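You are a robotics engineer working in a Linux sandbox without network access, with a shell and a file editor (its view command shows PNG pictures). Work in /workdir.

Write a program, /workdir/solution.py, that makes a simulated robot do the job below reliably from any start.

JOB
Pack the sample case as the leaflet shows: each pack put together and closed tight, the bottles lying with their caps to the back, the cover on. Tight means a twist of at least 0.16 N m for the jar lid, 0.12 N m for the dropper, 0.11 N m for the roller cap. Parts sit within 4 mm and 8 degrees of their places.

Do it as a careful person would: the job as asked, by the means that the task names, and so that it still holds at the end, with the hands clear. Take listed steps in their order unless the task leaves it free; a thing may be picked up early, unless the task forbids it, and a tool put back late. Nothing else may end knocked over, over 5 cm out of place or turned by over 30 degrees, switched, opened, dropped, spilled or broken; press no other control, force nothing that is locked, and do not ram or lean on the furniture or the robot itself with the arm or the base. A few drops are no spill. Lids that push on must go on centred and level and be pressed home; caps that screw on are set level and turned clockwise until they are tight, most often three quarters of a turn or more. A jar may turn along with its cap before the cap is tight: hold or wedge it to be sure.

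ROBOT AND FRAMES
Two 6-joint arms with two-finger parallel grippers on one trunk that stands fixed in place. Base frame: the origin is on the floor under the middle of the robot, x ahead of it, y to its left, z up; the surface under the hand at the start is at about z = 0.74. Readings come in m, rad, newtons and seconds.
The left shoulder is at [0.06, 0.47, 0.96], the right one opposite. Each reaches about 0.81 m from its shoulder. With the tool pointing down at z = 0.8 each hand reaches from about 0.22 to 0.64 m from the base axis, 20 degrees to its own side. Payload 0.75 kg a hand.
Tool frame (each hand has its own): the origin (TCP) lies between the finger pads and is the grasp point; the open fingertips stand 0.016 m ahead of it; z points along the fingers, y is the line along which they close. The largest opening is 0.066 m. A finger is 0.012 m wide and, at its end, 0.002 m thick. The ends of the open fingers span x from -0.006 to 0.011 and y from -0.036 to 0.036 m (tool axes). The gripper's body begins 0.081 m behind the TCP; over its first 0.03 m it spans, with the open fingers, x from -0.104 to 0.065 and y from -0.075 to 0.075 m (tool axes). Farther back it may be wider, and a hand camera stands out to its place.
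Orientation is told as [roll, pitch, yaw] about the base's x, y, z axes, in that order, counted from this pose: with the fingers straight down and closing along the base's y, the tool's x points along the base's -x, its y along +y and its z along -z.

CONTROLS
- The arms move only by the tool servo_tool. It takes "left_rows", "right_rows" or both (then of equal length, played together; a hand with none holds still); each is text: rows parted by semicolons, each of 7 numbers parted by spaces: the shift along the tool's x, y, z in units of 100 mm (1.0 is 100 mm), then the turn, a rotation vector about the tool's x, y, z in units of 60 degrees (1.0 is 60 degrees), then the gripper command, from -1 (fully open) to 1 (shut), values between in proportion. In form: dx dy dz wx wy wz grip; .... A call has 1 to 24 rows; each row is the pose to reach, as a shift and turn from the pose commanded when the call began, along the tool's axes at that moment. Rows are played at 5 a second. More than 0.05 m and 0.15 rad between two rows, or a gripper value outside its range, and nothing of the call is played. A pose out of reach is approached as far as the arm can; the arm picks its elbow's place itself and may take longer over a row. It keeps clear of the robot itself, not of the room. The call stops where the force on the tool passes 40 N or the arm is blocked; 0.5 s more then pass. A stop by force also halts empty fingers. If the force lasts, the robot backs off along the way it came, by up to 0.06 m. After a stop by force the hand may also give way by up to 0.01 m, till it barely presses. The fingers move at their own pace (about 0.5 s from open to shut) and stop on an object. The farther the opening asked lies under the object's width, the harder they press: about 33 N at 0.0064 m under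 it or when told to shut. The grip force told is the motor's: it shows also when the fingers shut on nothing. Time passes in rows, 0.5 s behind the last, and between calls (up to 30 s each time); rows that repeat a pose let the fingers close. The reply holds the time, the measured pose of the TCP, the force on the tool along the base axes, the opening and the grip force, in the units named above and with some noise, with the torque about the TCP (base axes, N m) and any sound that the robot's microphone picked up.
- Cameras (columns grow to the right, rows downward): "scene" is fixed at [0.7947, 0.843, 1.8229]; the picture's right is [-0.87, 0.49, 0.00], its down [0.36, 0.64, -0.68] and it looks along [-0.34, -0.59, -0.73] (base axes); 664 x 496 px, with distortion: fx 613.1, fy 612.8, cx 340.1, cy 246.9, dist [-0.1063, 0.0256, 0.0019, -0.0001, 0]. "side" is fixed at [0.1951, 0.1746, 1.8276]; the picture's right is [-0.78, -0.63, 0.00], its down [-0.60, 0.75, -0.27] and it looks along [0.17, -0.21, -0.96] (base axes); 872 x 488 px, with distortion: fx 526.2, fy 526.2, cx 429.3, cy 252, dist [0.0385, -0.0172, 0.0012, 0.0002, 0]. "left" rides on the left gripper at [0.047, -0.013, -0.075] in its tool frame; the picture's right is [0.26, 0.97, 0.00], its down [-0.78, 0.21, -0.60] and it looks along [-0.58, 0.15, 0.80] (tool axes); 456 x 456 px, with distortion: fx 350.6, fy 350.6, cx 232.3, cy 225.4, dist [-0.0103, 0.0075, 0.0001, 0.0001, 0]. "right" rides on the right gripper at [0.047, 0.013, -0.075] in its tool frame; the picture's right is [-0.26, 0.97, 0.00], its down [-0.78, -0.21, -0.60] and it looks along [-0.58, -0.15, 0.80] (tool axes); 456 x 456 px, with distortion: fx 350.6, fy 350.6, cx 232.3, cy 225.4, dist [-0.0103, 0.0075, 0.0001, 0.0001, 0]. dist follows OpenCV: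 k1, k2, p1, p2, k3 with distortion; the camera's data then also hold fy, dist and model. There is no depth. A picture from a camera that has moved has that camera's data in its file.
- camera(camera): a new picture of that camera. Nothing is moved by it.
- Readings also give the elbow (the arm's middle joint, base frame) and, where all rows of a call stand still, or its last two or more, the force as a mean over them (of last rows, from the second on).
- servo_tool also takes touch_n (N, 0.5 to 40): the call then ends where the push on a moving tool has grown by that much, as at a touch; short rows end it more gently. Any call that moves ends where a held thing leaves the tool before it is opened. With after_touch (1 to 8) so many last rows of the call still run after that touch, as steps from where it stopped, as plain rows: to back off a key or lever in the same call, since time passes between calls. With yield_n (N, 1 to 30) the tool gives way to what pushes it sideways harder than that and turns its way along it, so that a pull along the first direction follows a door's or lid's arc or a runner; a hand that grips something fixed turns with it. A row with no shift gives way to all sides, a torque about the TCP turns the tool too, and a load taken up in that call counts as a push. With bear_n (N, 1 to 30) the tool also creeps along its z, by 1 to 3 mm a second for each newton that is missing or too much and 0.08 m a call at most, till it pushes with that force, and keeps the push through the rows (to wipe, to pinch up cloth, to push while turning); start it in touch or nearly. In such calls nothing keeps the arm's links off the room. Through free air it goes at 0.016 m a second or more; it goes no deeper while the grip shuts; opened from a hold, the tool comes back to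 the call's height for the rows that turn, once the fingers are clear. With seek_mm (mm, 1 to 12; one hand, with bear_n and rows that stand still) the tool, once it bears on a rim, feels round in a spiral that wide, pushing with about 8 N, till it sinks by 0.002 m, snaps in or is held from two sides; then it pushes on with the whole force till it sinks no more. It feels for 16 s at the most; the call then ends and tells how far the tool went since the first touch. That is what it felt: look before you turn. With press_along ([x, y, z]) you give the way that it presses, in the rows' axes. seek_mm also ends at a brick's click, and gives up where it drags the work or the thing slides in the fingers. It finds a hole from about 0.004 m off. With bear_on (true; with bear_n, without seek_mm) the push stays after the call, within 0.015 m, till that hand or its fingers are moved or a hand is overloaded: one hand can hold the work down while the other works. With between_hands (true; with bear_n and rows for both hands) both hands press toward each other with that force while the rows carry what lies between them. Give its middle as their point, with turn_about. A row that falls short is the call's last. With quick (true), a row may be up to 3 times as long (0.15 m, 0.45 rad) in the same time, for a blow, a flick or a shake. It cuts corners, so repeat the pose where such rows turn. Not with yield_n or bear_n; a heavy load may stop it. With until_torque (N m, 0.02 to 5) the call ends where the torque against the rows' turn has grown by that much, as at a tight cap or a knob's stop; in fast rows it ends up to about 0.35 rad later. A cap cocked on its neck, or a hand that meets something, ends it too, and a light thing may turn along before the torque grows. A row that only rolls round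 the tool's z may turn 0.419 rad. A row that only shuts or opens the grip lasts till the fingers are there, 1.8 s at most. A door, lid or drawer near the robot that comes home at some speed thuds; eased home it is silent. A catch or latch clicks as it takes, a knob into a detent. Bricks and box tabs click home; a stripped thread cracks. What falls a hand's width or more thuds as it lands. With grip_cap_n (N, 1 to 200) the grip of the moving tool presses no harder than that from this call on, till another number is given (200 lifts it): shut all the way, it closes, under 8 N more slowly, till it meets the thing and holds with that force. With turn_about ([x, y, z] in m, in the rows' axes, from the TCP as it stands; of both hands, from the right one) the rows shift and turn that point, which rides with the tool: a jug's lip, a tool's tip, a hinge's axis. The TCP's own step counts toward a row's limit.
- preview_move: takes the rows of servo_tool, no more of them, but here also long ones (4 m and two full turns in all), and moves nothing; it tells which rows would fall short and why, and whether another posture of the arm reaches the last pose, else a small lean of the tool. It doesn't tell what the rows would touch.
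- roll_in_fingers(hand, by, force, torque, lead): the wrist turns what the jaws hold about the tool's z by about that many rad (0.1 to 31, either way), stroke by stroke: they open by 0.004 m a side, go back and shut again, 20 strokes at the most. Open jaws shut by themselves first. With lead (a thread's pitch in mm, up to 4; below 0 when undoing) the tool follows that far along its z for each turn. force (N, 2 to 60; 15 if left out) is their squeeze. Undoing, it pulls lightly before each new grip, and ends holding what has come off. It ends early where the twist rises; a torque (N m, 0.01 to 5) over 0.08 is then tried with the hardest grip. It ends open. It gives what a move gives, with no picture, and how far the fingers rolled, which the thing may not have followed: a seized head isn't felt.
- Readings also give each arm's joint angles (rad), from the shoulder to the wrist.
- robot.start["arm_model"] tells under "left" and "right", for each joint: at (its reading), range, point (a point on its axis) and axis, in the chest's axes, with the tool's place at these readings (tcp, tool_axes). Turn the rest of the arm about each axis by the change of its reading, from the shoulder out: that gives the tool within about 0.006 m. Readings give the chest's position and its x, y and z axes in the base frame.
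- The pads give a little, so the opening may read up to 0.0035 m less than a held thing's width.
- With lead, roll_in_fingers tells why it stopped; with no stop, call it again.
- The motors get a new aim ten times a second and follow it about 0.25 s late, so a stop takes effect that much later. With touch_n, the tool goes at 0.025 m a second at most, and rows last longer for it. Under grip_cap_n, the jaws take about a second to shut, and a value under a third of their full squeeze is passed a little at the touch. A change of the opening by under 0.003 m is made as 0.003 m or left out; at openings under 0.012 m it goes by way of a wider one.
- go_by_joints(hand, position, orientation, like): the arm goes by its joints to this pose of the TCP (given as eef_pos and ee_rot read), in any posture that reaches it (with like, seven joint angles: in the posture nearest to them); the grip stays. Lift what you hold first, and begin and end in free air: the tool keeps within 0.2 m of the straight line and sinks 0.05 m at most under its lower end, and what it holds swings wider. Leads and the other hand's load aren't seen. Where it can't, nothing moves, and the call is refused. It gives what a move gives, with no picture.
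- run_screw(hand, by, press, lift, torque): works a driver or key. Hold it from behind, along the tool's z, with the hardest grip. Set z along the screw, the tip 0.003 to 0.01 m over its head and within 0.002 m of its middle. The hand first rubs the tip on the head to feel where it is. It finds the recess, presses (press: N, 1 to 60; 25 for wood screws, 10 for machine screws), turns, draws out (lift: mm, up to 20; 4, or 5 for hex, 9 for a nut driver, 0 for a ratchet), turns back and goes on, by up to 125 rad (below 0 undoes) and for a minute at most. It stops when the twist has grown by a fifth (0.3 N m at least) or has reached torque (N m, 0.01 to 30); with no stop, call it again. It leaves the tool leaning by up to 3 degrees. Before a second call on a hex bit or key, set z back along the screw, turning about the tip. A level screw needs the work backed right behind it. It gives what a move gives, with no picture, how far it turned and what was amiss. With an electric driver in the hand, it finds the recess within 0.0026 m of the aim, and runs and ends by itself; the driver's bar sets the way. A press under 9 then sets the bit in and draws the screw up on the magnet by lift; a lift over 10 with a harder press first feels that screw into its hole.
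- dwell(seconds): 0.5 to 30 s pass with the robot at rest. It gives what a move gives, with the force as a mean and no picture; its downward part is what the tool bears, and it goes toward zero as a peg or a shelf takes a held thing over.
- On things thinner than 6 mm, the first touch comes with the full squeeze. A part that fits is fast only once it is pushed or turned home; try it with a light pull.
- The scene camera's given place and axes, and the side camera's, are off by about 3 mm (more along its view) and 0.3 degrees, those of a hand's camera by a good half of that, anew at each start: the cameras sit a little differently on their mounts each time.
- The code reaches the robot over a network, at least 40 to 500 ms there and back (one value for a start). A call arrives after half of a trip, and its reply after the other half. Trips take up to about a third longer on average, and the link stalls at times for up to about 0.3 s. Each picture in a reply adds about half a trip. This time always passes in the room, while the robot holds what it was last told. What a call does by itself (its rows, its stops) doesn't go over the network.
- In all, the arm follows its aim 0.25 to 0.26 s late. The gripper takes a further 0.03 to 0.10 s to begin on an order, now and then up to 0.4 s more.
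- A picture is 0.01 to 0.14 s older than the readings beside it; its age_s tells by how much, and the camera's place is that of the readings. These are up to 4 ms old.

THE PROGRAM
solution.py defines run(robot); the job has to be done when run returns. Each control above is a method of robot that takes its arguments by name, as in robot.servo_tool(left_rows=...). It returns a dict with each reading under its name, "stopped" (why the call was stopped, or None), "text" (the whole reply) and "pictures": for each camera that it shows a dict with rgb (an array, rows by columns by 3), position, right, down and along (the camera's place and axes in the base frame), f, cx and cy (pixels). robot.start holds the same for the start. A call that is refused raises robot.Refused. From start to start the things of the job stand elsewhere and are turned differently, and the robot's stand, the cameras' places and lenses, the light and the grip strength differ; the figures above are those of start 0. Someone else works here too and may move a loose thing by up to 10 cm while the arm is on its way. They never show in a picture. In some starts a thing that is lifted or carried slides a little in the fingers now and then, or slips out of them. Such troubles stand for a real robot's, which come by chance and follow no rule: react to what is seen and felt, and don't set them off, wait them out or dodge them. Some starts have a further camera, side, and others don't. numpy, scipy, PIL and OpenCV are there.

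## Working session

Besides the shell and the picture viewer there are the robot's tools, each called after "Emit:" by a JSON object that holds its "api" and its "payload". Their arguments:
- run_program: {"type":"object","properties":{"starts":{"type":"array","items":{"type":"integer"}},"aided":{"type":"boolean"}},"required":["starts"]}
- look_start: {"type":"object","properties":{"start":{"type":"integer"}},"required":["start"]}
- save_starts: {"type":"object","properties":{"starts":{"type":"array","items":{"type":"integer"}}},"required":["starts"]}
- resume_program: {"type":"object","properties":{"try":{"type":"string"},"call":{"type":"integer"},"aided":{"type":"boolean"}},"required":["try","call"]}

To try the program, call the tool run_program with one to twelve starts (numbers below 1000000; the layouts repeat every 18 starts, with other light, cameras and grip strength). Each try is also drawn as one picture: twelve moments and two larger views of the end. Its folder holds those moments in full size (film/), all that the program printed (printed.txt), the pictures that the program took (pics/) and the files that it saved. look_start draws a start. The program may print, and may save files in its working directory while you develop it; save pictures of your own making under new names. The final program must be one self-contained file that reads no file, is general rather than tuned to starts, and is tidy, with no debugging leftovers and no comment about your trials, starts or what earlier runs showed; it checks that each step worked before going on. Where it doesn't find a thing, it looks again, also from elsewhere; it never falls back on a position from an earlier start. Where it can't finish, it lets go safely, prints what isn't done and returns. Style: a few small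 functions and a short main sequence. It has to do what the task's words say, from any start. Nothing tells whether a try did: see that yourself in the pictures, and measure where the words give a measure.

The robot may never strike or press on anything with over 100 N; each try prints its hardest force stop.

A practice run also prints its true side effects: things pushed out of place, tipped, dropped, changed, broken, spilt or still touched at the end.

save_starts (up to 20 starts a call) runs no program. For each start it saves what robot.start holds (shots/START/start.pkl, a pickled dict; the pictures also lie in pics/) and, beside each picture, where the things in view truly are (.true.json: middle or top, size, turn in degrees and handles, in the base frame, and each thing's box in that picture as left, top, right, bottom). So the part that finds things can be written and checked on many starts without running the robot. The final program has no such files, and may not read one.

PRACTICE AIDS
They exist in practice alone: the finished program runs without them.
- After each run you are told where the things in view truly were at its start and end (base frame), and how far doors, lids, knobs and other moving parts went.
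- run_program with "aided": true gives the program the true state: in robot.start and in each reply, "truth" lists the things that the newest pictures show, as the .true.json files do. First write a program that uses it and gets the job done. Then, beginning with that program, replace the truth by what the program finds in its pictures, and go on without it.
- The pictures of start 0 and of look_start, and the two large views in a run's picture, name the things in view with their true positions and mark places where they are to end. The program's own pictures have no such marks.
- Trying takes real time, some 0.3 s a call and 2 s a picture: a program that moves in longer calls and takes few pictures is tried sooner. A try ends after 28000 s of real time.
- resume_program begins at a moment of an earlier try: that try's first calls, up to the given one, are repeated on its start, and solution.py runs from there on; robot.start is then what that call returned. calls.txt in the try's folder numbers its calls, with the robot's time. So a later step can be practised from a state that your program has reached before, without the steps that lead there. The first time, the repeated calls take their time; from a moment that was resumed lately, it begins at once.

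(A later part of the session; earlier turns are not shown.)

```bash
cd /workdir; cat src/a_geom.py src/b_kin.py src/c_vision.py
```

```text
"""Packs the sample case as its leaflet shows, with two arms and their hand cameras.

Everything is found by fitting the edges of known shapes to pictures. The arms and their cameras are
first calibrated on the case; each grasp, joint and placement is then measured again at close range.
"""
import itertools
from collections import Counter, namedtuple
from contextlib import contextmanager, suppress
from functools import lru_cache

import cv2
import numpy as np
from scipy.optimize import least_squares
from scipy.spatial import ConvexHull
from scipy.spatial.distance import cdist
from scipy.spatial.transform import Rotation

MM, DEG = 0.001, np.pi / 180
X, Y, Z = np.eye(3)
norm, inv = np.linalg.norm, np.linalg.inv


class Trouble(Exception):
    """A step did not work; it may be tried again."""


# ---------------------------------------------------------------- poses (4 x 4 matrices)

def screw(step):
    """The pose that shifts by step[:3] and turns by the rotation vector step[3:]."""
    pose = np.eye(4)
    pose[:3, :3] = cv2.Rodrigues(np.array(step[3:], float))[0]
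    pose[:3, 3] = step[:3]
    return pose


def unscrew(pose):
    return np.r_[pose[:3, 3], Rotation.from_matrix(pose[:3, :3]).as_rotvec()]


def small_step(a, b):
    """The step from pose a to the nearby pose b, in a's axes."""
    m = a[:3, :3].T @ b[:3, :3]
    return np.r_[(b[:3, 3] - a[:3, 3]) @ a[:3, :3], np.array([m[2, 1] - m[1, 2], m[0, 2] - m[2, 0], m[1, 0] - m[0, 1]]) / 2]


def shift(by):
    pose = np.eye(4)
    pose[:3, 3] = by
    return pose


def turn(by):
    return screw([0, 0, 0, *by])


def frame(origin, z, y):
    """The pose at origin with this z axis and its y axis as near to y as may be."""
    pose = shift(origin)
    pose[:3, 2] = unit(z)
    pose[:3, 0] = unit(np.cross(y, z))
    pose[:3, 1] = np.cross(pose[:3, 2], pose[:3, 0])
    return pose


def carry(pose, points):
    return np.asarray(points) @ pose[:3, :3].T + pose[:3, 3]


def unit(vector):
    return np.asarray(vector) / (norm(vector, axis=-1, keepdims=True) + 1e-12)


def angle(a, b):
    return np.arccos(np.clip(unit(a) @ unit(b), -1, 1))


def heading(azimuth):
    return np.array([np.cos(azimuth), np.sin(azimuth), 0.0])


def between(a, b, share):
    return a @ screw(unscrew(inv(a) @ b) * share)


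# ---------------------------------------------------------------- shapes (sizes given in mm)

def ring(radius, z, x=0, y=0, count=48):
    return np.array([radius * heading(a) + [x, y, z] for a in np.arange(count) * 2 * np.pi / count])


def rectangle(length, width, z, x=0, y=0):
    return np.array([[x + i * length / 2, y + j * width / 2, z] for i, j in ((1, 1), (-1, 1), (-1, -1), (1, -1))])


def lathe(*profile):
    return np.vstack([ring(radius, z) for radius, z in profile])


def block(length, width, foot, top, x=0, y=0):
    return np.vstack([rectangle(length, width, z, x, y) for z in (foot, top)])


def hull_edges(hull):
    """Each edge of a convex hull as (start, end, normal of one face, normal of the other)."""
    normals = hull.equations[:, :3]
    return [(*hull.points[np.delete(corners, k)], normals[i], normals[j])
            for i, corners in enumerate(hull.simplices) for k, j in enumerate(hull.neighbors[i])
            if j > i and normals[i] @ normals[j] < 0.9999]


class Shape:
    """Convex pieces plus outlines drawn on them, with points along every edge that a camera may see."""

    def __init__(self, *pieces, marks=(), step=2.0, clear=False, cut=-np.inf):
        hulls = [ConvexHull(np.asarray(piece) * MM) for piece in pieces]
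        self.planes = [np.unique(hull.equations.round(7), axis=0) for hull in hulls]
        self.corners = np.vstack([hull.points[hull.vertices] for hull in hulls])
        self.middle = (self.corners.min(0) + self.corners.max(0)) / 2
        self.radius = norm(self.corners - self.middle, axis=1).max()
        self.pieces, self.clear = pieces, clear
        self.round = self.distance(carry(turn(Z * 0.3), self.corners)).max() < 0.3 * MM
        edges = [edge for hull in hulls for edge in hull_edges(hull)]
        edges += [(a * MM, b * MM, Z, -Z) for mark in marks for a, b in zip(mark, np.roll(mark, 1, 0))]
        samples = []
        for a, b, one, other in edges:
            count = max(1, round(norm(b - a) / (step * MM)))
            samples += [(a + (b - a) * (k + 0.5) / count, b - a, one, other) for k in range(count)]
        samples = np.array([row for row in samples if row[0][2] > cut * MM])
        self.points, self.tangents, self.faces = samples[:, 0], unit(samples[:, 1]), samples[:, 2:]
        self.sharp = (self.faces[:, 0] * self.faces[:, 1]).sum(1) < 0.45
        self.skin = self.points[np.unique((self.points / (self.radius / 4)).round(), axis=0, return_index=True)[1]]

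    def distance(self, points):
        """About how far the points lie outside the shape (below zero inside)."""
        return np.min([(points @ p[:, :3].T + p[:, 3]).max(-1) for p in self.planes], axis=0)

    def hides(self, points, eye, margin):
        """Which points cannot be seen from eye, with the shape grown by margin."""
        hidden = np.zeros(len(points), bool)
        for planes in self.planes:
            start = points @ planes[:, :3].T + planes[:, 3] - margin
            rate = (eye - points) @ planes[:, :3].T + 1e-12
            cross = -start / rate
            enter = np.where(rate < 0, cross, 0).max(1, initial=0)
            hidden |= enter < np.where(rate > 0, cross, 1).min(1, initial=1)
        return hidden

    def outline(self, eye, creases=True):
        """Points and tangents of the silhouettes and creases that show from eye."""
        front = np.einsum('nkj,nj->nk', self.faces, eye - self.points) > 0
        shown = np.flatnonzero((front[:, 0] != front[:, 1]) | (creases & self.sharp & front[:, 0]))
        shown = shown if self.clear else shown[~self.hides(self.points[shown], eye, -0.2 * MM)]
        return self.points[shown], self.tangents[shown]


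# ---------------------------------------------------------------- the arms' geometry

UPPER_ARM, FOREARM, HAND = np.array([0.05955, 0, 0.3]), 0.3, 0.2
LOWEST = np.array([-1.9, -1.815, -1.2, -3.054, 0.15, -3.054])
HIGHEST = np.array([1.9, 1.222, 1.536, 3.054, 2.199, 3.054])
TO_ELBOW, TO_WRIST, TO_TOOL = shift(UPPER_ARM), shift(X * FOREARM), frame(X * HAND, X, Y)
DOWN = frame([0, 0, 0], -Z, Y)


def links(q):
    """The poses of upper arm, forearm and tool, seen from the shoulder."""
    upper = turn(Z * q[0]) @ turn(Y * q[1])
    fore = upper @ TO_ELBOW @ turn(Y * q[2])
    return upper, fore, fore @ TO_WRIST @ turn(X * q[3]) @ turn(Y * q[4]) @ turn(X * q[5]) @ TO_TOOL


def posture(pose):
    """The joint angles, wrist bent forward, that put the tool there, seen from the shoulder; None if it is too far."""
    wrist = pose[:3, 3] - pose[:3, 2] * HAND
    far, upper = norm(wrist), norm(UPPER_ARM)
    if not 0.1 < far < upper + FOREARM:
        return None
    rise = np.arcsin(wrist[2] / far)
    waist = np.arctan2(wrist[1], wrist[0])
    shoulder = angle(UPPER_ARM, X) - rise - np.arccos((upper ** 2 + far ** 2 - FOREARM ** 2) / (2 * upper * far))
    slope = np.arccos((FOREARM ** 2 + far ** 2 - upper ** 2) / (2 * FOREARM * far)) - rise
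    m = (turn(Z * waist) @ turn(Y * slope))[:3, :3].T @ pose[:3, :3] @ TO_TOOL[:3, :3].T
    return np.array([waist, shoulder, slope - shoulder, np.arctan2(m[1, 0], -m[2, 0]),
                     np.arccos(np.clip(m[0, 0], -1, 1)), np.arctan2(m[0, 1], m[0, 2])])


def jacobian(q):
    """The step of the tool, in its own axes, for a turn of each joint."""
    tool = links(q)[2]
    return np.array([small_step(tool, links(q + 1e-5 * joint)[2]) for joint in np.eye(6)]).T / 1e-5


def sag_and_slack(q):
    """How far each soft joint hangs off its command, and how far its friction lets it trail to either side."""
    upper, fore, tool = links(q)
    outward = heading(q[0])
    load = (9.05 * fore[:3, 3] + 12.5 * carry(fore, X * FOREARM) + 0.7 * tool[:3, 2]) @ outward
    sag = [0, 3.18 * load, 6 * fore[:3, 0] @ outward, 0, 0, 0]
    return np.array(sag) / 1000, np.array([2.2, 10 + 1.1 * load, 4.5, 2.5, 3, 3]) / 1000


def finger(side, back):
    """The corners (mm) of a shut finger, from its tip back to the sections given as (z, x from, x to, y from, y to)."""
    sections = [(16.4, -1.6, 8.4, 0.2, 2.0), (-39, -21.1, 19.5, 5.4, 25.8), *back]
    return np.array([(x, side * y, z) for z, x0, x1, y0, y1 in sections for x in (x0, x1) for y in (y0, y1)])


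def finger_balls():
    """Balls (x, y, z, radius) that fill the shut finger on the side of +y."""
    rows = []
    for z, count in ((15.5, 4), (12, 4), (8, 4), (3, 3), (-4, 3), (-13, 3), (-25, 2), (-41, 2), (-62, 3)):
        x0, x1, y0, y1 = (np.interp(-z, (-16.4, 39, 62), ends) for ends in
                          ((-1.6, -21, -32), (8.4, 19.5, 32), (0.2, 5.4, 6), (2, 26, 28)))
        radius = (y1 - y0) / 2
        rows += [(x, y0 + radius, z, radius) for x in np.linspace(x0 + radius, x1 - radius, count)]
    return np.array(rows) * MM


PADS = np.array([3, 0, 10]) * MM
FINGER_TIPS = [Shape(finger(side, []), step=1.5, cut=-30) for side in (1, -1)]
FINGERS = [Shape(finger(side, []), finger(side, [(-52, -28, 31, 5.5, 28), (-76, -32, 30, 6, 28)])[4:], step=9)
           for side in (1, -1)]
PALM = Shape(block(60, 154, -114, -76), block(84, 84, -230, -114), block(80, 46, -150, -90, x=-76), step=30)
FINGER_BALLS = finger_balls()
PALM_BALLS = np.array([(x, y, -96, 21) for x in (-12, 12) for y in (-60, -36, -12, 12, 36, 60)]
                      + [(53, y, -82, 15) for y in (-13, 13)] + [(-86, y, -118, 29) for y in (-5, 5)]
                      + [(-45, 0, -122, 20), (0, 0, -130, 36), (0, 0, -165, 45), (0, 0, -200, 45)]) * MM
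FOREARM_BALLS = np.array([(x, 0, 0, 45) for x in np.arange(0, 300, 50)]) * MM
CAMERA = {side: frame([0.0474, -0.0126 * side, -0.0758 + 0.0006 * side], [-0.5767, 0.1531 * side, 0.8025],
                      [-0.7756, 0.2059 * side, -0.5967]) for side in (1, -1)}


# ---------------------------------------------------------------- pictures

def sample(image, pixels):
    """The image at these (column, row) places, zero outside it."""
    flat = pixels.reshape(-1, 2).astype(np.float32)
    grid = np.pad(flat, ((0, -len(flat) % 1024 + 1024), (0, 0))).reshape(-1, 1024, 2)
    values = cv2.remap(image, grid, None, cv2.INTER_LINEAR).reshape(-1, image.shape[2])
    return values[:len(flat)].reshape(*pixels.shape[:-1], image.shape[2])


class View:
    """An undistorted picture with its edges, and the pose that its camera was said to have."""

    def __init__(self, picture):
        self.focus = np.array([picture['f'], picture.get('fy', picture['f'])])
        self.centre = np.array([picture['cx'], picture['cy']])
        matrix = np.r_[np.c_[np.diag(self.focus), self.centre], [Z]]
        self.size = np.array(picture['rgb'].shape[1::-1])
        maps = cv2.initUndistortRectifyMap(matrix, np.array(picture.get('dist', np.zeros(5)), float), None, matrix,
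                                           tuple(map(int, self.size)), cv2.CV_32FC1)
        self.rgb = cv2.remap(np.uint8(picture['rgb']), *maps, cv2.INTER_CUBIC, borderMode=cv2.BORDER_REPLICATE)
        self.told = frame(picture['position'], picture['along'], picture['down'])
        self.pose = self.told
        self.blockers = []

    @lru_cache(8)
    def tensor(self):
        """The products of the colour gradients at each pixel, and the level under which they are faint."""
        rgb = cv2.GaussianBlur(np.float32(self.rgb), (0, 0), 0.7)
        across, down = (cv2.Scharr(rgb, -1, *order, scale=1 / 32) for order in ((1, 0), (0, 1)))
        faint = (2.5 + 0.025 * cv2.blur(rgb.mean(2), (9, 9))) ** 2
        return np.dstack([(across * across).sum(2), (across * down).sum(2), (down * down).sum(2), faint])

    @lru_cache(40)
    def flow(self, blur):
        """How clearly there is an edge at each pixel, in thousandths, as a vector at twice the angle of its normal."""
        xx, xy, yy, faint = np.moveaxis(self.tensor(), -1, 0)
        return np.int16(1000 * cv2.GaussianBlur(np.dstack([xx - yy, 2 * xy]) / (xx + yy + faint)[..., None], (0, 0), blur))

    def project(self, points):
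        return points[..., :2] / np.maximum(points[..., 2:], 0.005) * self.focus + self.centre

    def inside(self, pixels, border=3):
        return ((pixels > border) & (pixels < self.size - 1 - border)).all(-1)

    def normals(self, points, tangents):
        """The directions in the picture across edges that are given in the camera's frame."""
        along = tangents[..., :2] * points[..., 2:] - points[..., :2] * tangents[..., 2:]
        return unit(along[..., ::-1] * [1, -1])

    def hidden(self, points, but=(), extra=0.0):
        """Which points (in the camera's frame) lie behind known things other than these, grown by extra."""
        hidden = np.zeros(len(points), bool)
        for owner, shape, pose, margin in self.blockers if len(points) else ():
            middle = carry(pose, shape.middle)
            share = np.clip(points @ middle / (points ** 2).sum(1), 0, 1)
            near = norm(points * share[:, None] - middle, axis=1) < shape.radius + 0.005
            if owner not in but and near.any():
                back = inv(pose)
                hidden[near] |= shape.hides(carry(back, points[near]), back[:3, 3], margin + extra)
        return hidden

    def outline(self, shape, pose, but=(), creases=True):
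        """The edge points and tangents of a shape at this pose (in the camera's frame) that are in sight."""
        points, tangents = shape.outline(inv(pose)[:3, 3], creases)
        seen = carry(pose, points)
        keep = np.unique((self.project(seen) / 3).round() @ [1, 1j], return_index=True)[1]
        keep = np.sort(keep[self.inside(self.project(seen[keep])) & (seen[keep, 2] > 0.02)])
        keep = keep[~self.hidden(seen[keep], but)]
        return points[keep], tangents[keep]

    def agreement(self, outline, poses, blur):
        """For each pose, the sum over the outline of how clearly the picture has an edge along it (0 to 1 each)."""
        points = outline[0] @ np.swapaxes(poses[..., :3, :3], -1, -2) + poses[..., None, :3, 3]
        first = poses.reshape(-1, 4, 4)[poses.size // 32]
        u, v = self.normals(carry(first, outline[0]), outline[1] @ first[:3, :3].T).T
        return np.tensordot(sample(self.flow(blur), self.project(points)), np.c_[u * u - v * v, 2 * u * v] / 1000)

    def edges(self, outline, pose, reach):
        """How far (pixels) the picture's edges lie off the outline, their weights, the rates by a step of pose,
        and how many points match, less those that do so only because they all run one way."""
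        points = carry(pose, outline[0])
        normals = self.normals(points, outline[1] @ pose[:3, :3].T)
        steps = np.arange(-np.ceil(reach) - 1, np.ceil(reach) + 2)
        across = self.project(points)[:, None] + steps[:, None] * normals[:, None]
        aside = (normals[:, ::-1] * [1, -1])[:, None]
        xx, xy, yy, faint = np.moveaxis(sum(sample(self.tensor(), across + k * aside) for k in (-1, 0, 1)) / 3, -1, 0)
        u, v = normals.T[..., None]
        power = np.maximum(u * u * xx + 2 * u * v * xy + v * v * yy, 1e-6)
        clearness = np.maximum(2 * power - xx - yy, 0) / (xx + yy + faint + 1e-6)
        before, peak, after = (np.log(power)[:, k:len(steps) - 2 + k] for k in range(3))
        offsets = steps[1:-1] + (after - before) / np.maximum(2 * (2 * peak - before - after), 1e-6)
        weights = clearness[:, 1:-1] ** 2 * np.exp(-2 * (offsets / reach) ** 2) * ((peak > before) & (peak >= after))
        best = np.arange(len(points)), weights.argmax(1)
        pull = normals * self.focus / points[:, 2:]
        pull = np.c_[pull, -(pull * points[:, :2]).sum(1) / points[:, 2]] @ pose[:3, :3]
        weights = weights[best]
        one_way = abs((weights - weights.sum() / max(len(weights), 1)) @ (normals @ [1, 1j]) ** 2)
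        return np.clip(offsets[best], -reach, reach), weights, np.c_[pull, np.cross(outline[0], pull)], weights.sum() - one_way


class Sight(namedtuple('Sight', 'view shape but creases', defaults=[(), True])):
    """A shape in a picture; the things listed in `but` do not hide it."""

    def outline(self, pose):
        return self.view.outline(self.shape, pose, self.but, self.creases)


Fit = namedtuple('Fit', 'x spread match count information')


def fit(sights, place, spread, reaches=(6, 6, 4, 3, 2, 2, 2), x=None, worth=np.inf):
    """Finds the x, near zero within spread, for which the shapes at the poses place(x) best lie on the edges.

    Neighbouring edge points err alike, so all of a sight's points count for `worth` separate ones at the most.
    """
    spread = np.asarray(spread, float)
    x = np.zeros(len(spread)) if x is None else np.array(x, float)
    free = np.flatnonzero(spread)
    for count, reach in enumerate(reaches):
        poses = place(x)
        if count % 3 == 0:
            outlines = [sight.outline(pose) for sight, pose in zip(sights, poses)]
            nudged = [place(x + 1e-5 * np.eye(len(x))[i]) for i in free]
            rates = [np.array([small_step(pose, n[k]) for n in nudged]).T / 1e-5 for k, pose in enumerate(poses)]
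        information, gradient, match = np.diag(spread[free] ** -2.0), -x[free] / spread[free] ** 2, []
        for sight, outline, pose, rate in zip(sights, outlines, poses, rates):
            offsets, weights, pull, matched = sight.view.edges(outline, pose, reach)
            match.append(matched)
            pull, weights = pull @ rate, weights / (1 + weights.sum() / worth)
            information += pull.T @ (pull * weights[:, None])
            gradient += pull.T @ (weights * offsets)
        x[free] += np.linalg.solve(information, gradient)
    left = np.zeros(len(x))
    left[free] = np.sqrt(np.diag(inv(information)))
    return Fit(x, left, np.array(match), np.array([len(o[0]) for o in outlines]), information)
```

```bash
cd /workdir; cat src/d_arm.py src/e_things.py src/f_cell.py
```

```text
# ---------------------------------------------------------------- an arm

WIDEST = 0.0661
STIFFNESS = np.array([250, 265, 400, 60, 100, 12.0])
LEARNING = np.array([0.1, 0.25, 0.15, 0, 0, 0])
ERROR_SPREAD = np.r_[[0.03] * 6, [0.01, 0.01, 0.005, 0.006, 0.006, 0.02], 0.0012, 0.0012, 0.0025, [0.004] * 3]


class Arm:
    """One arm: its readings, their calibration, and motion that makes up for sag and friction.

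    Joint angles (q) are as the motors read them. `errors` holds what lies between them and the truth:
    six joint offsets, a step of the shoulder and a step of the camera on its mount.
    """

    def __init__(self, cell, name, side):
        self.cell, self.name, self.side = cell, name, side
        self.shoulder = shift([0.06, 0.47 * side, 0.96])
        self.signs = np.array([-side, 1, 1, -side, 1, -side])
        self.errors, self.trails = np.zeros(18), np.zeros((2, 6))
        self.grip = WIDEST
        self.home = self.posture(shift([0.28, 0.42 * side, 1.05]) @ DOWN)
        self.read(cell.robot.start)
        self.forget()

    def read(self, reply):
        q = np.delete(reply[self.name + '_joint angles'], 2) * self.signs - [0, 0, np.pi / 2, 0, 0, 0]
        told = shift(reply[self.name + '_eef_pos'])
        told[:3, :3] = Rotation.from_euler('xyz', reply[self.name + '_ee_rot']).as_matrix() @ DOWN[:3, :3]
        weights = np.repeat([8.0, 1.5], 3)
        rates, rest = jacobian(q) * weights[:, None], small_step(self.shoulder @ links(q)[2], told) * weights
        self.q = q + np.linalg.solve(rates.T @ rates + np.eye(6), rates.T @ rest)
        self.opening = reply[self.name + '_opening']
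        self.holding = self.opening > 4 * MM and reply[self.name + '_grip_force'] > 1
        self.force, self.torque = np.array(reply[self.name + '_force']), np.array(reply[self.name + '_wrist_torque'])

    def tool(self, q, errors=None):
        errors = self.errors if errors is None else errors
        return self.shoulder @ screw(errors[6:12]) @ links(q + errors[:6])[2]

    @property
    def pose(self):
        return self.tool(self.q)

    @property
    def aim(self):
        return self.tool(self.goal)

    @property
    def mount(self):
        return CAMERA[self.side] @ screw(self.errors[12:])

    def posture(self, pose, margin=0.06):
        q = posture(inv(self.shoulder @ screw(self.errors[6:12])) @ pose)
        q = None if q is None else q - self.errors[:6]
        return q if q is not None and (q > LOWEST + margin).all() and (q < HIGHEST - margin).all() else None

    def line(self, q, poses):
        """The joint angles along these poses, going on from q; None where the arm cannot follow them."""
        path = [q]
        for pose in poses:
            path.append(self.posture(pose, 0.01))
            if path[-1] is None or abs(path[-1] - path[-2]).max() > 0.45:
                return None
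        return path[1:]

    def balls(self, q, opening=None, load=None):
        """Balls (x, y, z, radius) that fill forearm and hand; load adds points (tool frame) of what it holds."""
        _, fore, tool = (self.shoulder @ screw(self.errors[6:12]) @ link for link in links(q + self.errors[:6]))
        one = FINGER_BALLS + [0, (self.opening if opening is None else opening) / 2, 0, 0]
        hand = np.vstack([one, one * [1, -1, 1, 1], PALM_BALLS] + ([] if load is None else [np.c_[load, 0 * load[:, 0]]]))
        return np.vstack([np.c_[carry(pose, balls[:, :3]), balls[:, 3]] for pose, balls in
                          ((fore, FOREARM_BALLS), (tool, hand))])

    def pieces(self, opening=None, fingers=FINGERS):
        """The fingers as (shape, pose in the tool's frame)."""
        half = (self.opening if opening is None else opening) / 2
        return [(shape, shift(Y * half * side)) for shape, side in zip(fingers, (1, -1))]

    def command(self, q):
        """The pose to order so that the joints come to rest at q and press with the force `push`."""
        sag, slack = sag_and_slack(q)
        self.leaning = np.clip(self.leaning + (q + self.trim - self.target) / 0.0015, -1, 1)
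        self.goal, self.target = q, q + self.trim
        bend = self.push @ self.aim[:3, :3] @ jacobian(q)[:3] / STIFFNESS if self.push.any() else 0
        trail = self.trails.mean(0) + (slack + (self.trails[1] - self.trails[0]) / 2) * self.leaning
        return self.shoulder @ links(self.target - sag + trail + bend)[2]

    def swing(self, q):
        """Goes straight in joint space, and learns how far the joints trail when they turn one way or the other."""
        self.trim = np.zeros(6)
        fine = [links(part)[2] for part in np.linspace(self.goal, q, 21)]
        longest = max(max(norm(step[:3]) / 0.035, norm(step[3:]) / 0.11) for step in map(small_step, fine, fine[1:]))
        count = int(max(20 * longest, abs(q - self.goal).max() / 0.15)) + 1
        self.play([q + (self.goal - q) * left / count for left in [*range(count - 1, 0, -1), 0.4, 0.1, 0]])
        self.trails += LEARNING * np.clip(q - self.q, -0.01, 0.01) * [self.leaning == -1, self.leaning == 1]

    def anchor(self):
        """Orders the present pose outright, so that the rows that follow count from a known one."""
        order = self.command(self.goal)
        like = np.insert((self.goal + [0, 0, np.pi / 2, 0, 0, 0]) * self.signs, 2, 0)
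        turned = Rotation.from_matrix(order[:3, :3] @ DOWN[:3, :3]).as_euler('xyz')
        self.cell.call('go_by_joints', hand=self.name, position=order[:3, 3].tolist(), orientation=turned.tolist(),
                       like=like.tolist())
        self.order = order

    def play(self, path):
        """Plays a row for each set of joint angles, and more where one would be too long."""
        poses = [self.order]
        for q in path:
            poses += steps(poses[-1], self.command(q), 0.047, 0.142)
        for first in range(1, len(poses), 24):
            orders = poses[first:first + 24]
            rows = [[*unscrew(inv(self.order) @ order) * np.repeat([10, 3 / np.pi], 3), 1 - 2 * self.grip / WIDEST]
                    for order in orders]
            text = ';'.join(' '.join(f'{number:.5f}' for number in row) for row in rows)
            self.order = orders[-1]
            stopped = self.cell.call('servo_tool', **{self.name + '_rows': text})['stopped']
            if stopped:
                self.forget()
            self.cell.check_holds()
            if stopped:
                raise Trouble(f'the {self.name} arm was stopped: {stopped}')

    def forget(self):
        """Takes the measured pose for the commanded one, as the robot does after a stop."""
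        self.goal = self.target = self.q
        self.leaning, self.trim, self.push = np.zeros(6), np.zeros(6), np.zeros(3)
        self.order = self.shoulder @ links(self.q)[2]

    def follow(self, poses):
        path = self.line(self.goal, poses)
        if path is None:
            raise Trouble(f'the {self.name} arm cannot reach there')
        self.play(path)

    def move(self, pose, speed=0.1):
        """Goes in a straight line."""
        self.follow(steps(self.aim, pose, speed / 5))

    @property
    def lag(self):
        return self.aim[:3, 3] - self.pose[:3, 3]

    def correct(self, free=np.zeros(3)):
        """Trims the big joints so that the next move makes up the lag, except along the direction `free`."""
        rates = self.aim[:3, :3] @ jacobian(self.goal)[:3, :3]
        lag = self.lag - free * (self.lag @ free)
        self.trim[:3] += 0.6 * np.linalg.solve(rates.T @ rates + 0.002 * np.eye(3), rates.T @ lag)

    def settle(self, within=MM, free=np.zeros(3)):
        for _ in range(3):
            if norm(self.lag - free * (self.lag @ free)) > within:
                self.correct(free)
                self.play([self.goal])

    def press(self, force):
        self.push = np.array(force, float)
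        self.play([self.goal] * 2)

        self.grip = float(np.clip(opening, 0, WIDEST))
        self.play([self.goal] * 2)


def steps(start, end, length=0.02, turned=0.12):
    """Poses along the straight way from start (left out) to end."""
    step = unscrew(inv(start) @ end)
    count = int(max(norm(step[:3]) / length, norm(step[3:]) / turned)) + 1
    return [start @ screw(step * (k + 1) / count) for k in range(count)]


# ---------------------------------------------------------------- the things (mm; z runs from the foot up)

BOARD_TOP, TABLE_TOP, FOAM_TOP = 0.75, 0.74, 26


def dome(radius, top):
    return [(radius * np.cos(a), top - radius + radius * np.sin(a)) for a in np.array([0, 30, 60, 85]) * DEG]


SHAPES = {
    'case': Shape(block(158, 254, 0, 6), np.vstack([block(144, 240, 6, 24.8), rectangle(141.6, 237.6, FOAM_TOP)]), step=4,
                  marks=[ring(27.2, FOAM_TOP, 34, 84), rectangle(48.5, 48.5, FOAM_TOP, -38, 84),
                         rectangle(108, 35.5, FOAM_TOP, 0, 18), rectangle(82.5, 22.8, FOAM_TOP, 0, -29),
                         rectangle(90, 42.4, FOAM_TOP, 0, -83)]),
    'board': Shape(block(320, 880, -10, 0), step=6),
    'leaflet': Shape(np.vstack([rectangle(2, 420, -2), rectangle(2, 420, 259, x=150)]), block(182, 418, -10, -7, x=99), step=8),
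    'hanger': Shape(block(64, 60, 0, 3), block(44, 3, 3, 61.5, y=28), block(44, 3, 3, 61.5, y=-28),
                    block(48, 60, 61.5, 64.5), step=3),
    'jar': Shape(lathe((26.2, 0), (26.2, 22)), lathe((23.8, 22), (23.8, 32)), marks=[ring(21.6, 32), ring(21.7, 4.8)],
                 clear=True),
    'cup': Shape(lathe((20, 0), (20.4, 27)), lathe((24, 27), (24, 28)), marks=[ring(18.5, 28)]),
    'liner': Shape(lathe((15, 0), (17, 6.5)), lathe((23.6, 6.5), (23.6, 8))),
    'lid': Shape(lathe((26.5, 0), (26.5, 17)), marks=[ring(24.3, 0)]),
    'dropper bottle': Shape(lathe((16.1, 0), (16.1, 52), (8.8, 61.5)), lathe((8.8, 61.5), (8.8, 76))),
    'dropper': Shape(lathe((2, -52), (3.5, -44), (3.5, 0)), lathe((11.5, 0), (11.5, 17)), lathe((6.7, 17), *dome(6.7, 42))),
    'roller bottle': Shape(lathe((9.9, 0), (9.9, 49)), lathe((7.4, 49), (7.4, 63))),
    'insert': Shape(lathe((5.2, 0), (5.4, 8)), lathe((7.5, 8), (7.5, 16)), lathe(*dome(4.5, 20)), step=1),
    'roller cap': Shape(lathe((10, 0), (10, 27)), marks=[ring(8.3, 0)]),
    'perfume bottle': Shape(block(23.6, 39.6, 0, 59.5), lathe((8.3, 59.5), (8.3, 71)), lathe((5.6, 71), (5.6, 82))),
    'perfume cap': Shape(lathe((11.3, 0), (11.3, 27)), marks=[ring(8.3, 0)]),
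    'compact': Shape(block(45.2, 45.2, 0, 18), marks=[ring(10.9, 18), ring(13.1, 18)]),
    'cover': Shape(block(248, 152, 0, 56), lathe((11.7, 56), (11.7, 74.3)), clear=True, step=4),
}
HANGING = shift(Z * 64.5 * MM)
TABLE = Shape(block(900, 1300, -300, -10, x=285), block(3000, 200, -300, 1000, y=-750), step=500)
STAND = Shape(block(430, 1210, 760, 835, x=-30), *(np.vstack([ring(radius, z, 60, y, 12) for z in (835, top)])
                                                   for y in (470, -470) for radius, top in ((110, 855), (80, 1020))), step=500)
UNKNOWN = Shape(block(900, 1400, -120, 0, x=640), step=500)


class Thing:
    """Something with a shape and a pose, which is given in the frame of its parent: a hand, a thing or the room."""

    def __init__(self, name, shape):
        self.name, self.shape = name, shape
        self.parent, self.local, self.last = None, None, None
        self.tight = False

    @property
    def known(self):
        return self.local is not None and (not isinstance(self.parent, Thing) or self.parent.known)

    @property
    def pose(self):
        return self.local if self.parent is None else self.parent.pose @ self.local

    @property
    def root(self):
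        """The hand that carries it, or the lowest thing of its pack."""
        return self if self.parent is None else self.parent.root if isinstance(self.parent, Thing) else self.parent

    @property
    def base(self):
        """The lowest thing of its pack, case and hanger left out."""
        return self.parent if isinstance(self.parent, Thing) and self.parent.name not in ('case', 'hanger') else self

    def distance(self, points):
        return self.shape.distance(carry(inv(self.pose), points))

    def put(self, pose, parent=None):
        self.parent, self.local = parent, pose if parent is None else inv(parent.pose) @ pose

    def lose(self):
        self.last, self.parent, self.local = self.pose, None, None

    def seen(self, view):
        """Its pose in the camera's frame when the picture was taken."""
        moved = view.hands[self.root][0] @ inv(self.root.pose) if self.root in view.hands else np.eye(4)
        return inv(view.pose) @ moved @ self.pose

    @property
    def middle(self):
        return carry(self.pose, self.shape.middle)

    def bears(self, other):
        return other is self or isinstance(other.parent, Thing) and self.bears(other.parent)


# ---------------------------------------------------------------- the work cell

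class Cell:
    """Both arms, what is known of the things, and moves that keep clear of them."""

    def __init__(self, robot):
        self.robot = robot
        self.left, self.right = self.arms = Arm(self, 'left', 1), Arm(self, 'right', -1)
        self.things = {name: Thing(name, shape) for name, shape in SHAPES.items()}
        self.room, self.heard = [], ''
        self.random = np.random.default_rng(0)

    def __getitem__(self, name):
        return self.things[name]

    def call(self, control, **arguments):
        try:
            reply = getattr(self.robot, control)(**arguments)
        except self.robot.Refused as refusal:
            raise Trouble(f'{control} was refused: {refusal}')
        if 'time_s' in reply:
            self.heard += ''.join(line for line in reply['text'].splitlines() if line.startswith('heard'))
            for arm in self.arms:
                arm.read(reply)
        return reply

    def other(self, arm):
        return self.right if arm is self.left else self.left

    def known(self):
        return [thing for thing in self.things.values() if thing.known]

    def loose(self):
        """The things that rest by themselves and that anybody may move."""
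        return [thing for thing in self.known() if thing.parent is None and thing.name not in ('board', 'leaflet')]

    def held(self, arm):
        return next((thing for thing in self.known() if thing.parent is arm), None)

    def check_holds(self):
        """Raises Trouble if a hand no longer has its thing."""
        for arm, other in self.arms, self.arms[::-1]:
            if (thing := self.held(arm)) and not arm.holding:
                thing.put(thing.pose, other) if other.holding and not self.held(other) else thing.lose()
                raise Trouble(f'the {thing.name} slipped out of the {arm.name} hand')

    def pack(self, root):
        """Everything that a hand carries, or a thing with all that is on it."""
        return [thing for thing in self.known() if thing.root is root]

    def on(self, thing):
        """A thing with all that is on it."""
        return [part for part in self.things.values() if thing.bears(part)]

    def look(self, arm=None):
        """A picture from a hand's camera, or else from the scene camera."""
        self.call('dwell', seconds=0.5)
        self.check_holds()
        name = arm.name if arm else 'scene'
        view = View(self.call('camera', camera=name)['pictures'][name])
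        view.arm, view.hands = arm, {hand: (hand.pose, hand.opening) for hand in self.arms}
        if arm:
            view.q, view.rest = arm.q, inv(arm.shoulder @ links(arm.q)[2] @ CAMERA[arm.side]) @ view.told
            view.pose = arm.pose @ CAMERA[arm.side] @ view.rest @ screw(arm.errors[12:])
        self.furnish(view)
        return view

    def furnish(self, view):
        """Tells a view all that is known to stand in its way."""
        view.blockers = [(thing, thing.shape, thing.seen(view), 0.5 * MM) for thing in self.known()
                         if not thing.shape.clear and thing.name != 'board']
        for hand, (pose, opening) in view.hands.items():
            tool, margin = (inv(hand.mount), 0.7 * MM) if hand is view.arm else (inv(view.pose) @ pose, 2 * MM)
            view.blockers += [((hand, k), shape, tool @ at, margin) for k, (shape, at) in enumerate(hand.pieces(opening))]
            view.blockers += [] if hand is view.arm else [(hand, PALM, tool, margin)]

    def load(self, arm):
        """Points (tool frame) on all that a hand carries."""
        back = inv(arm.pose)
        return np.vstack([np.zeros((0, 3))] + [carry(back @ thing.pose, thing.shape.skin) for thing in self.pack(arm)])

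    def obstacles(self, arm, but=()):
        things = [(thing.shape, thing.pose) for thing in self.known() if thing.root is not arm and thing not in but]
        things += [(STAND, np.eye(4)), *self.room] + ([(TABLE, self['board'].pose)] if self['board'].known else [])
        return [(shape, carry(pose, shape.middle), inv(pose)) for shape, pose in things]

    def clearance(self, arm, path, opening=None, load=None, but=(), obstacles=None):
        """How far the arm and its load stay from everything else on this path, up to 40 mm."""
        load = self.load(arm) if load is None else load
        balls = np.vstack([arm.balls(q, opening, load) for q in path])
        least = 40 * MM
        for shape, middle, back in self.obstacles(arm, but) if obstacles is None else obstacles:
            near = balls[norm(balls[:, :3] - middle, axis=1) < balls[:, 3] + shape.radius + least]
            least = np.min(shape.distance(carry(back, near[:, :3])) - near[:, 3], initial=least)
        other = self.other(arm)
        return least if other in but else min(least, between_balls(balls, other.balls(other.q)))

    def park(self, arm):
        if not self.pack(arm) and arm.goal is not arm.home:
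            self.travel(arm, arm.home, alone=False)
            arm.goal = arm.home

    def rise(self, arm):
        """Lifts a hand and its load above whatever may stand on the table."""
        q, load = arm.goal, self.load(arm)
        while (arm.balls(q, None, load) @ [0, 0, 1, -1]).min() < BOARD_TOP + 0.085 and q[1] > LOWEST[1] + 0.1:
            q = q - 0.03 * np.eye(6)[1]
        if q is not arm.goal:
            self.travel(arm, q, alone=False)

    @contextmanager
    def wary(self, height):
        """Keeps the arms out of the room over the table up to this height, where there may be things not yet seen."""
        self.room.append((UNKNOWN, shift(Z * (BOARD_TOP + height))))
        try:
            yield
        finally:
            self.room.pop()

    def travel(self, arm, goal, margin=20 * MM, alone=True):
        """Takes the arm to these joint angles on a free way, which may begin and end close to things."""
        if alone:
            self.park(self.other(arm))
        start, load, obstacles = arm.goal, self.load(arm), self.obstacles(arm)
        ends = [(arm.tool(q)[:3, 3], self.clearance(arm, [q], load=load, obstacles=obstacles)) for q in (start, goal)]

        def free(a, b):
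            shares = np.linspace(0, 1, int(abs((b - a) * [4, 4, 3, 2, 2, 1]).max() / 0.1) + 2)[1:]
            for share in sorted(shares, key=lambda s: round(s * len(shares)) % 4):
                q = a + share * (b - a)
                at = arm.tool(q)[:3, 3]
                needed = min(margin, *(room - 2 * MM + 0.15 * norm(at - end) for end, room in ends))
                if self.clearance(arm, [q], load=load, obstacles=obstacles) < needed:
                    return False
            return True

        for q in find_way(start, goal, free, self.random):
            arm.swing(q)


def between_balls(a, b):
    return (cdist(a[:, :3], b[:, :3]) - a[:, 3:] - b[:, 3]).min()


def find_way(start, goal, free, random):
    """Joint angles to pass from start to goal, each step free: straight, or by growing a tree from both ends."""
    trees, lift = ([[start]], [[goal]]), np.array([0, -1, 0, 0, 0, 0.0])
    if free(start, goal):
        return [goal]
    for count in range(400):
        own, far = trees[count % 2], trees[1 - count % 2]
        way = own[0] if count < 8 else own[random.integers(len(own))]
        step = lift * 0.1 * (1 + count // 2) if count < 8 else random.normal(0.2 * lift, 0.3) * random.uniform(0.3, 1.5)
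        new = np.clip(way[-1] + step, LOWEST + 0.05, HIGHEST - 0.05)
        if not free(way[-1], new):
            continue
        own.append(way + [new])
        meeting = min(far, key=lambda other: norm(other[-1] - new) + other[-1][1])
        if free(new, meeting[-1]):
            whole = own[-1] + meeting[::-1]
            return (whole[::-1] if count % 2 else whole)[1:]
    raise Trouble('found no free way')
```

```bash
cd /workdir; cat src/g_calib.py src/h_measure.py
```

```text
# ---------------------------------------------------------------- calibration

def grid(*axes):
    return np.array(list(itertools.product(*axes)))


def span(half, step):
    return np.arange(-round(half / step), round(half / step) + 1) * step


def looking_at(cell, arm, target, distances, count, tilt=0.9):
    """Random postures, well clear of everything, in which the hand's camera looks at the target."""
    found, obstacles = [], cell.obstacles(arm)
    for _ in range(40 * count):
        lean = heading(cell.random.uniform(0, 2 * np.pi)) * tilt * cell.random.uniform() ** 0.5
        camera = shift(target) @ turn(lean) @ turn(Z * cell.random.uniform(0, 2 * np.pi)) @ DOWN
        tool = camera @ shift(-Z * cell.random.uniform(*distances)) @ turn(-X * 10 * DEG) @ inv(arm.mount)
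        q = arm.posture(tool, 0.15)
        if q is not None and cell.clearance(arm, [q], obstacles=obstacles) > 30 * MM:
            found.append(q)
        if len(found) == count:
            break
    return found


def camera_at(arm, q, rest, errors):
    return arm.tool(q, errors) @ CAMERA[arm.side] @ rest @ screw(errors[12:])


def most_telling(arm, options, count):
    """The postures that together tell most about the arm's errors, in an order that keeps the way short."""
    rates = []
    for q in options:
        poses = [camera_at(arm, q, np.eye(4), errors) for errors in np.vstack([np.zeros(18), np.diag(ERROR_SPREAD)])]
        rates.append(np.array([small_step(poses[0], pose) for pose in poses[1:]]) / np.repeat([0.001, 0.003], 3))
    information, chosen = np.eye(18), []
    for _ in range(min(count, len(options))):
        best = np.argmax([np.linalg.slogdet(information + rate @ rate.T)[1] for rate in rates])
        information += rates[best] @ rates[best].T
        chosen.append(options.pop(best))
        del rates[best]
    order = [arm.q]
    while chosen:
        order.append(chosen.pop(np.argmin([norm(q - order[-1]) for q in chosen])))
    return order[1:]


def measure_mount(arm, views):
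    """Where the camera sits on the hand, from the open fingers in its pictures."""
    sights = [Sight(view, shape, [(arm, k)], False) for view in views for k, shape in enumerate(FINGER_TIPS)]

    def place(x):
        return [inv(CAMERA[arm.side] @ screw(x)) @ pose for _, pose in arm.pieces(WIDEST)] * len(views)

    shifts = grid(span(5 * MM, 0.5 * MM), span(5 * MM, 0.5 * MM), span(9 * MM, MM), [0], [0], [0])
    score = 0
    for sight, pose in zip(sights[:4], place(np.zeros(6))):
        poses = np.repeat(pose[None], len(shifts), 0)
        poses[:, :3, 3] -= shifts[:, :3]
        score += sight.view.agreement(sight.outline(pose), poses, 1.5)
    return fit(sights, place, ERROR_SPREAD[12:] * 3, (5, 4, 3, 2, 2), shifts[score.argmax()])


def aim_at_case(cell, view, doubt):
    """Corrects a view's pose, which may be turned by doubt (rad), by the case in its picture."""
    case = cell['case']
    cell.furnish(view)
    sight, seen = Sight(view, case.shape, [case]), case.seen(view)
    turns = grid([0], [0], [0], span(doubt, 0.007), span(doubt, 0.007), span(doubt / 2, 0.025))
    best = turns[view.agreement(sight.outline(seen), np.array([screw(-step) for step in turns]) @ seen, 1.5).argmax()]
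    found = fit([sight], lambda x: [inv(screw(x)) @ seen], [0.02] * 3 + [0.1] * 3, (8, 8, 6, 4, 3, 2), best)
    view.pose = view.pose @ screw(found.x)
    cell.furnish(view)
    return found.match[0] / max(found.count[0], 50) > 0.3


def aim_at_board(cell, views):
    """Corrects the views' poses and the board's place beside the case; gives the firmness of each view's pose."""
    case, board = cell['case'], cell['board']

    def place(x):
        return [inv(view.pose @ screw(step)) @ pose for view, step in zip(views, x[6:].reshape(-1, 6))
                for pose in (case.pose, board.pose @ screw(x[:6]))]

    found = fit([Sight(view, thing.shape, [thing]) for view in views for thing in (case, board)], place,
                [0.004, 0.004, 0, 0, 0, 0.01] + ([0.02] * 3 + [0.1] * 3) * len(views), (8, 8, 6, 4, 3, 2, 2, 2))
    board.put(board.pose @ screw(found.x[:6]))
    for view, step in zip(views, found.x[6:].reshape(-1, 6)):
        view.pose = view.pose @ screw(step)
    return [firmness(found.information[k:k + 6, k:k + 6] / 3, 0.0004, 0.0012) for k in range(3, 6 * len(views), 6)]


def firmness(information, shifted, turned):
    """Weights for the misses of a pose that a fit knows this well, and that is further off by these amounts."""
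    return np.linalg.cholesky(inv(inv(information) + np.diag(np.repeat([shifted, turned], 3) ** 2))).T


def calibrate(cell, arm):
    """Finds an arm's errors from pictures of the case, taken in very different postures; gives these pictures."""
    views = []
    for q in most_telling(arm, looking_at(cell, arm, cell['case'].pose[:3, 3], (0.24, 0.36), 90), 8):
        cell.travel(arm, q, 25 * MM)
        views.append(cell.look(arm))
    mount = measure_mount(arm, views)
    mount_weights = firmness(mount.information / 30, 0.0002, 0.0005)
    errors = np.r_[arm.errors[:12], mount.x]
    for doubt in (0.14, 0.03):
        for view in views:
            view.pose = camera_at(arm, view.q, view.rest, errors)
        good = [view for view in views if aim_at_case(cell, view, doubt)]
        weights = aim_at_board(cell, good)

        def misses(x):
            return np.concatenate([x / ERROR_SPREAD, mount_weights @ (x[12:] - mount.x)] + [
                weight @ small_step(view.pose, camera_at(arm, view.q, view.rest, x)) for view, weight in zip(good, weights)])

        errors = least_squares(misses, errors, loss='cauchy', f_scale=2.0, x_scale=ERROR_SPREAD).x
    note('calibrated', arm.name, (errors * 1000).round(1), norm(misses(errors)[18:].reshape(-1, 6), axis=1).round(1), cell['board'].pose[:2, 3] * 1000)
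    if (norm(misses(errors)[24:].reshape(-1, 6), axis=1) < 7).sum() < 5:
        raise Trouble(f'could not calibrate the {arm.name} arm')
    arm.errors = errors
    return views


# ---------------------------------------------------------------- measuring things that are about where they should be

class Match(namedtuple('Match', 'share count')):
    """The share of an outline that lies on edges, and the number of its points in sight."""

    @property
    def evidence(self):
        return (self.share - 0.1) * self.count ** 0.5


class Freedom:
    """How far a thing, with all that is on it, may be off: three shifts (mm) and three turns (degrees) in given axes."""

    def __init__(self, cell, thing, shifts, turns, axes):
        self.thing, self.spread = thing, np.r_[np.multiply(shifts, MM), np.multiply(turns, DEG)]
        self.parts = [(part, inv(thing.pose) @ part.pose) for part in cell.on(thing)]
        self.pivot = inv(thing.pose) @ axes

    def move(self, step):
        return self.pivot @ screw(step) @ inv(self.pivot)

    def sights(self, view):
        return [(Sight(view, part.shape, [part]), self.thing.seen(view), local) for part, local in self.parts]

    def search(self, views, fine=MM):
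        """The step, on a grid over the whole spread, with most of the outline on edges."""
        sizes = np.repeat([fine, 1.5 * fine / self.thing.shape.radius], 3)
        axes = [span(2.5 * spread, size) if spread > size else [0] for spread, size in zip(self.spread, sizes)]
        shifts, scored = grid(*axes[:3]), []
        for turned in grid(*axes[3:]):
            score = -0.5 * ((shifts / self.spread[:3]) ** 2).sum(1) - 0.5 * ((turned / self.spread[3:]) ** 2).sum()
            for sight, seen, local in (row for view in views for row in self.sights(view)):
                poses = np.repeat([seen @ self.move([0, 0, 0, *turned]) @ local], len(shifts), 0)
                outline = sight.outline(poses[0])
                poses[:, :3, 3] += shifts @ (seen @ self.pivot)[:3, :3].T
                score += sight.view.agreement(outline, poses, 1.2)
            scored.append((score.max(), *shifts[score.argmax()], *turned))
        return np.array(max(scored)[1:])


def adjust(cell, views, *freedoms, wobble=0.0, search=True):
    """Moves things to where the pictures show them; the cameras after the first may be off by wobble (mm). Gives a Match each."""
    for view in views:
        cell.furnish(view)
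    rows = [(i, len(freedoms) + k, *row) for i, freedom in enumerate(freedoms)
            for k, view in enumerate(views) for row in freedom.sights(view)]

    def place(x):
        x = x.reshape(-1, 6)
        moves = [freedom.move(step) for freedom, step in zip(freedoms, x)] + [screw(step) for step in x[len(freedoms):]]
        return [moves[k] @ seen @ moves[i] @ local for i, k, _, seen, local in rows]

    spread = [freedom.spread for freedom in freedoms] + [np.repeat([wobble * MM * (k > 0), 0], 3) for k in range(len(views))]
    first = [freedom.search(views[:1] if wobble else views) if search else np.zeros(6) for freedom in freedoms]
    reaches = (4, 4, 3, 2, 2, 2) if search else (7, 5, 4, 3, 2, 2)
    found = fit([row[2] for row in rows], place, np.ravel(spread), reaches, np.r_[np.ravel(first), [0] * 6 * len(views)], 8)
    for freedom, step in zip(freedoms, found.x.reshape(-1, 6)):
        freedom.thing.local = freedom.thing.local @ freedom.move(step)
    owners = np.array([row[0] for row in rows])
    counts = np.bincount(owners, found.count)
    matches = [Match(*pair) for pair in zip(np.bincount(owners, found.match) / np.maximum(counts, 20), counts)]
    note('  adjust', *[(f.thing.name, (x * [1e3, 1e3, 1e3, 57, 57, 57]).round(1).tolist(), round(float(s.share), 2)) for f, x, s in zip(freedoms, found.x.reshape(-1, 6), matches)], found.count)
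    return matches


def resting(cell, thing, doubt=2.0, height=0.1):
    tilt = 2 if abs(thing.pose[2, 2] * norm(thing.pose[:2, 2])) > 0.03 else 0.05
    return Freedom(cell, thing, [doubt, doubt, height], [tilt, tilt, min(2 * doubt, 0.05 * doubt / thing.shape.radius)], shift(thing.middle))


def in_hand(cell, thing, doubt=1.5):
    return Freedom(cell, thing, [doubt, 0.3, doubt], [1, 3 * doubt, 1], thing.root.pose @ shift(PADS))


def in_other_hand(cell, thing, doubt=2.5):
    return Freedom(cell, thing, [doubt] * 3, [doubt / 2] * 3, shift(thing.middle))


def is_absent(match):
    return match.share < 0.15 and match.count > 20


def confirm(thing, match):
    """Gives a thing up for lost if it does not show where it should."""
    if is_absent(match):
        thing.lose()
        raise Trouble(f'the {thing.name} is not where it was')


def measure_held(cell, view, thing):
    """Measures how a thing lies in the hand, searching wider if it seems to have slid."""
    local = thing.local
    near, = adjust(cell, [view], in_hand(cell, thing))
    if near.share < 0.33:
        local, thing.local = thing.local, local
        if adjust(cell, [view], in_hand(cell, thing, 4.5))[0].evidence < near.evidence + 1:
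            thing.local = local
```

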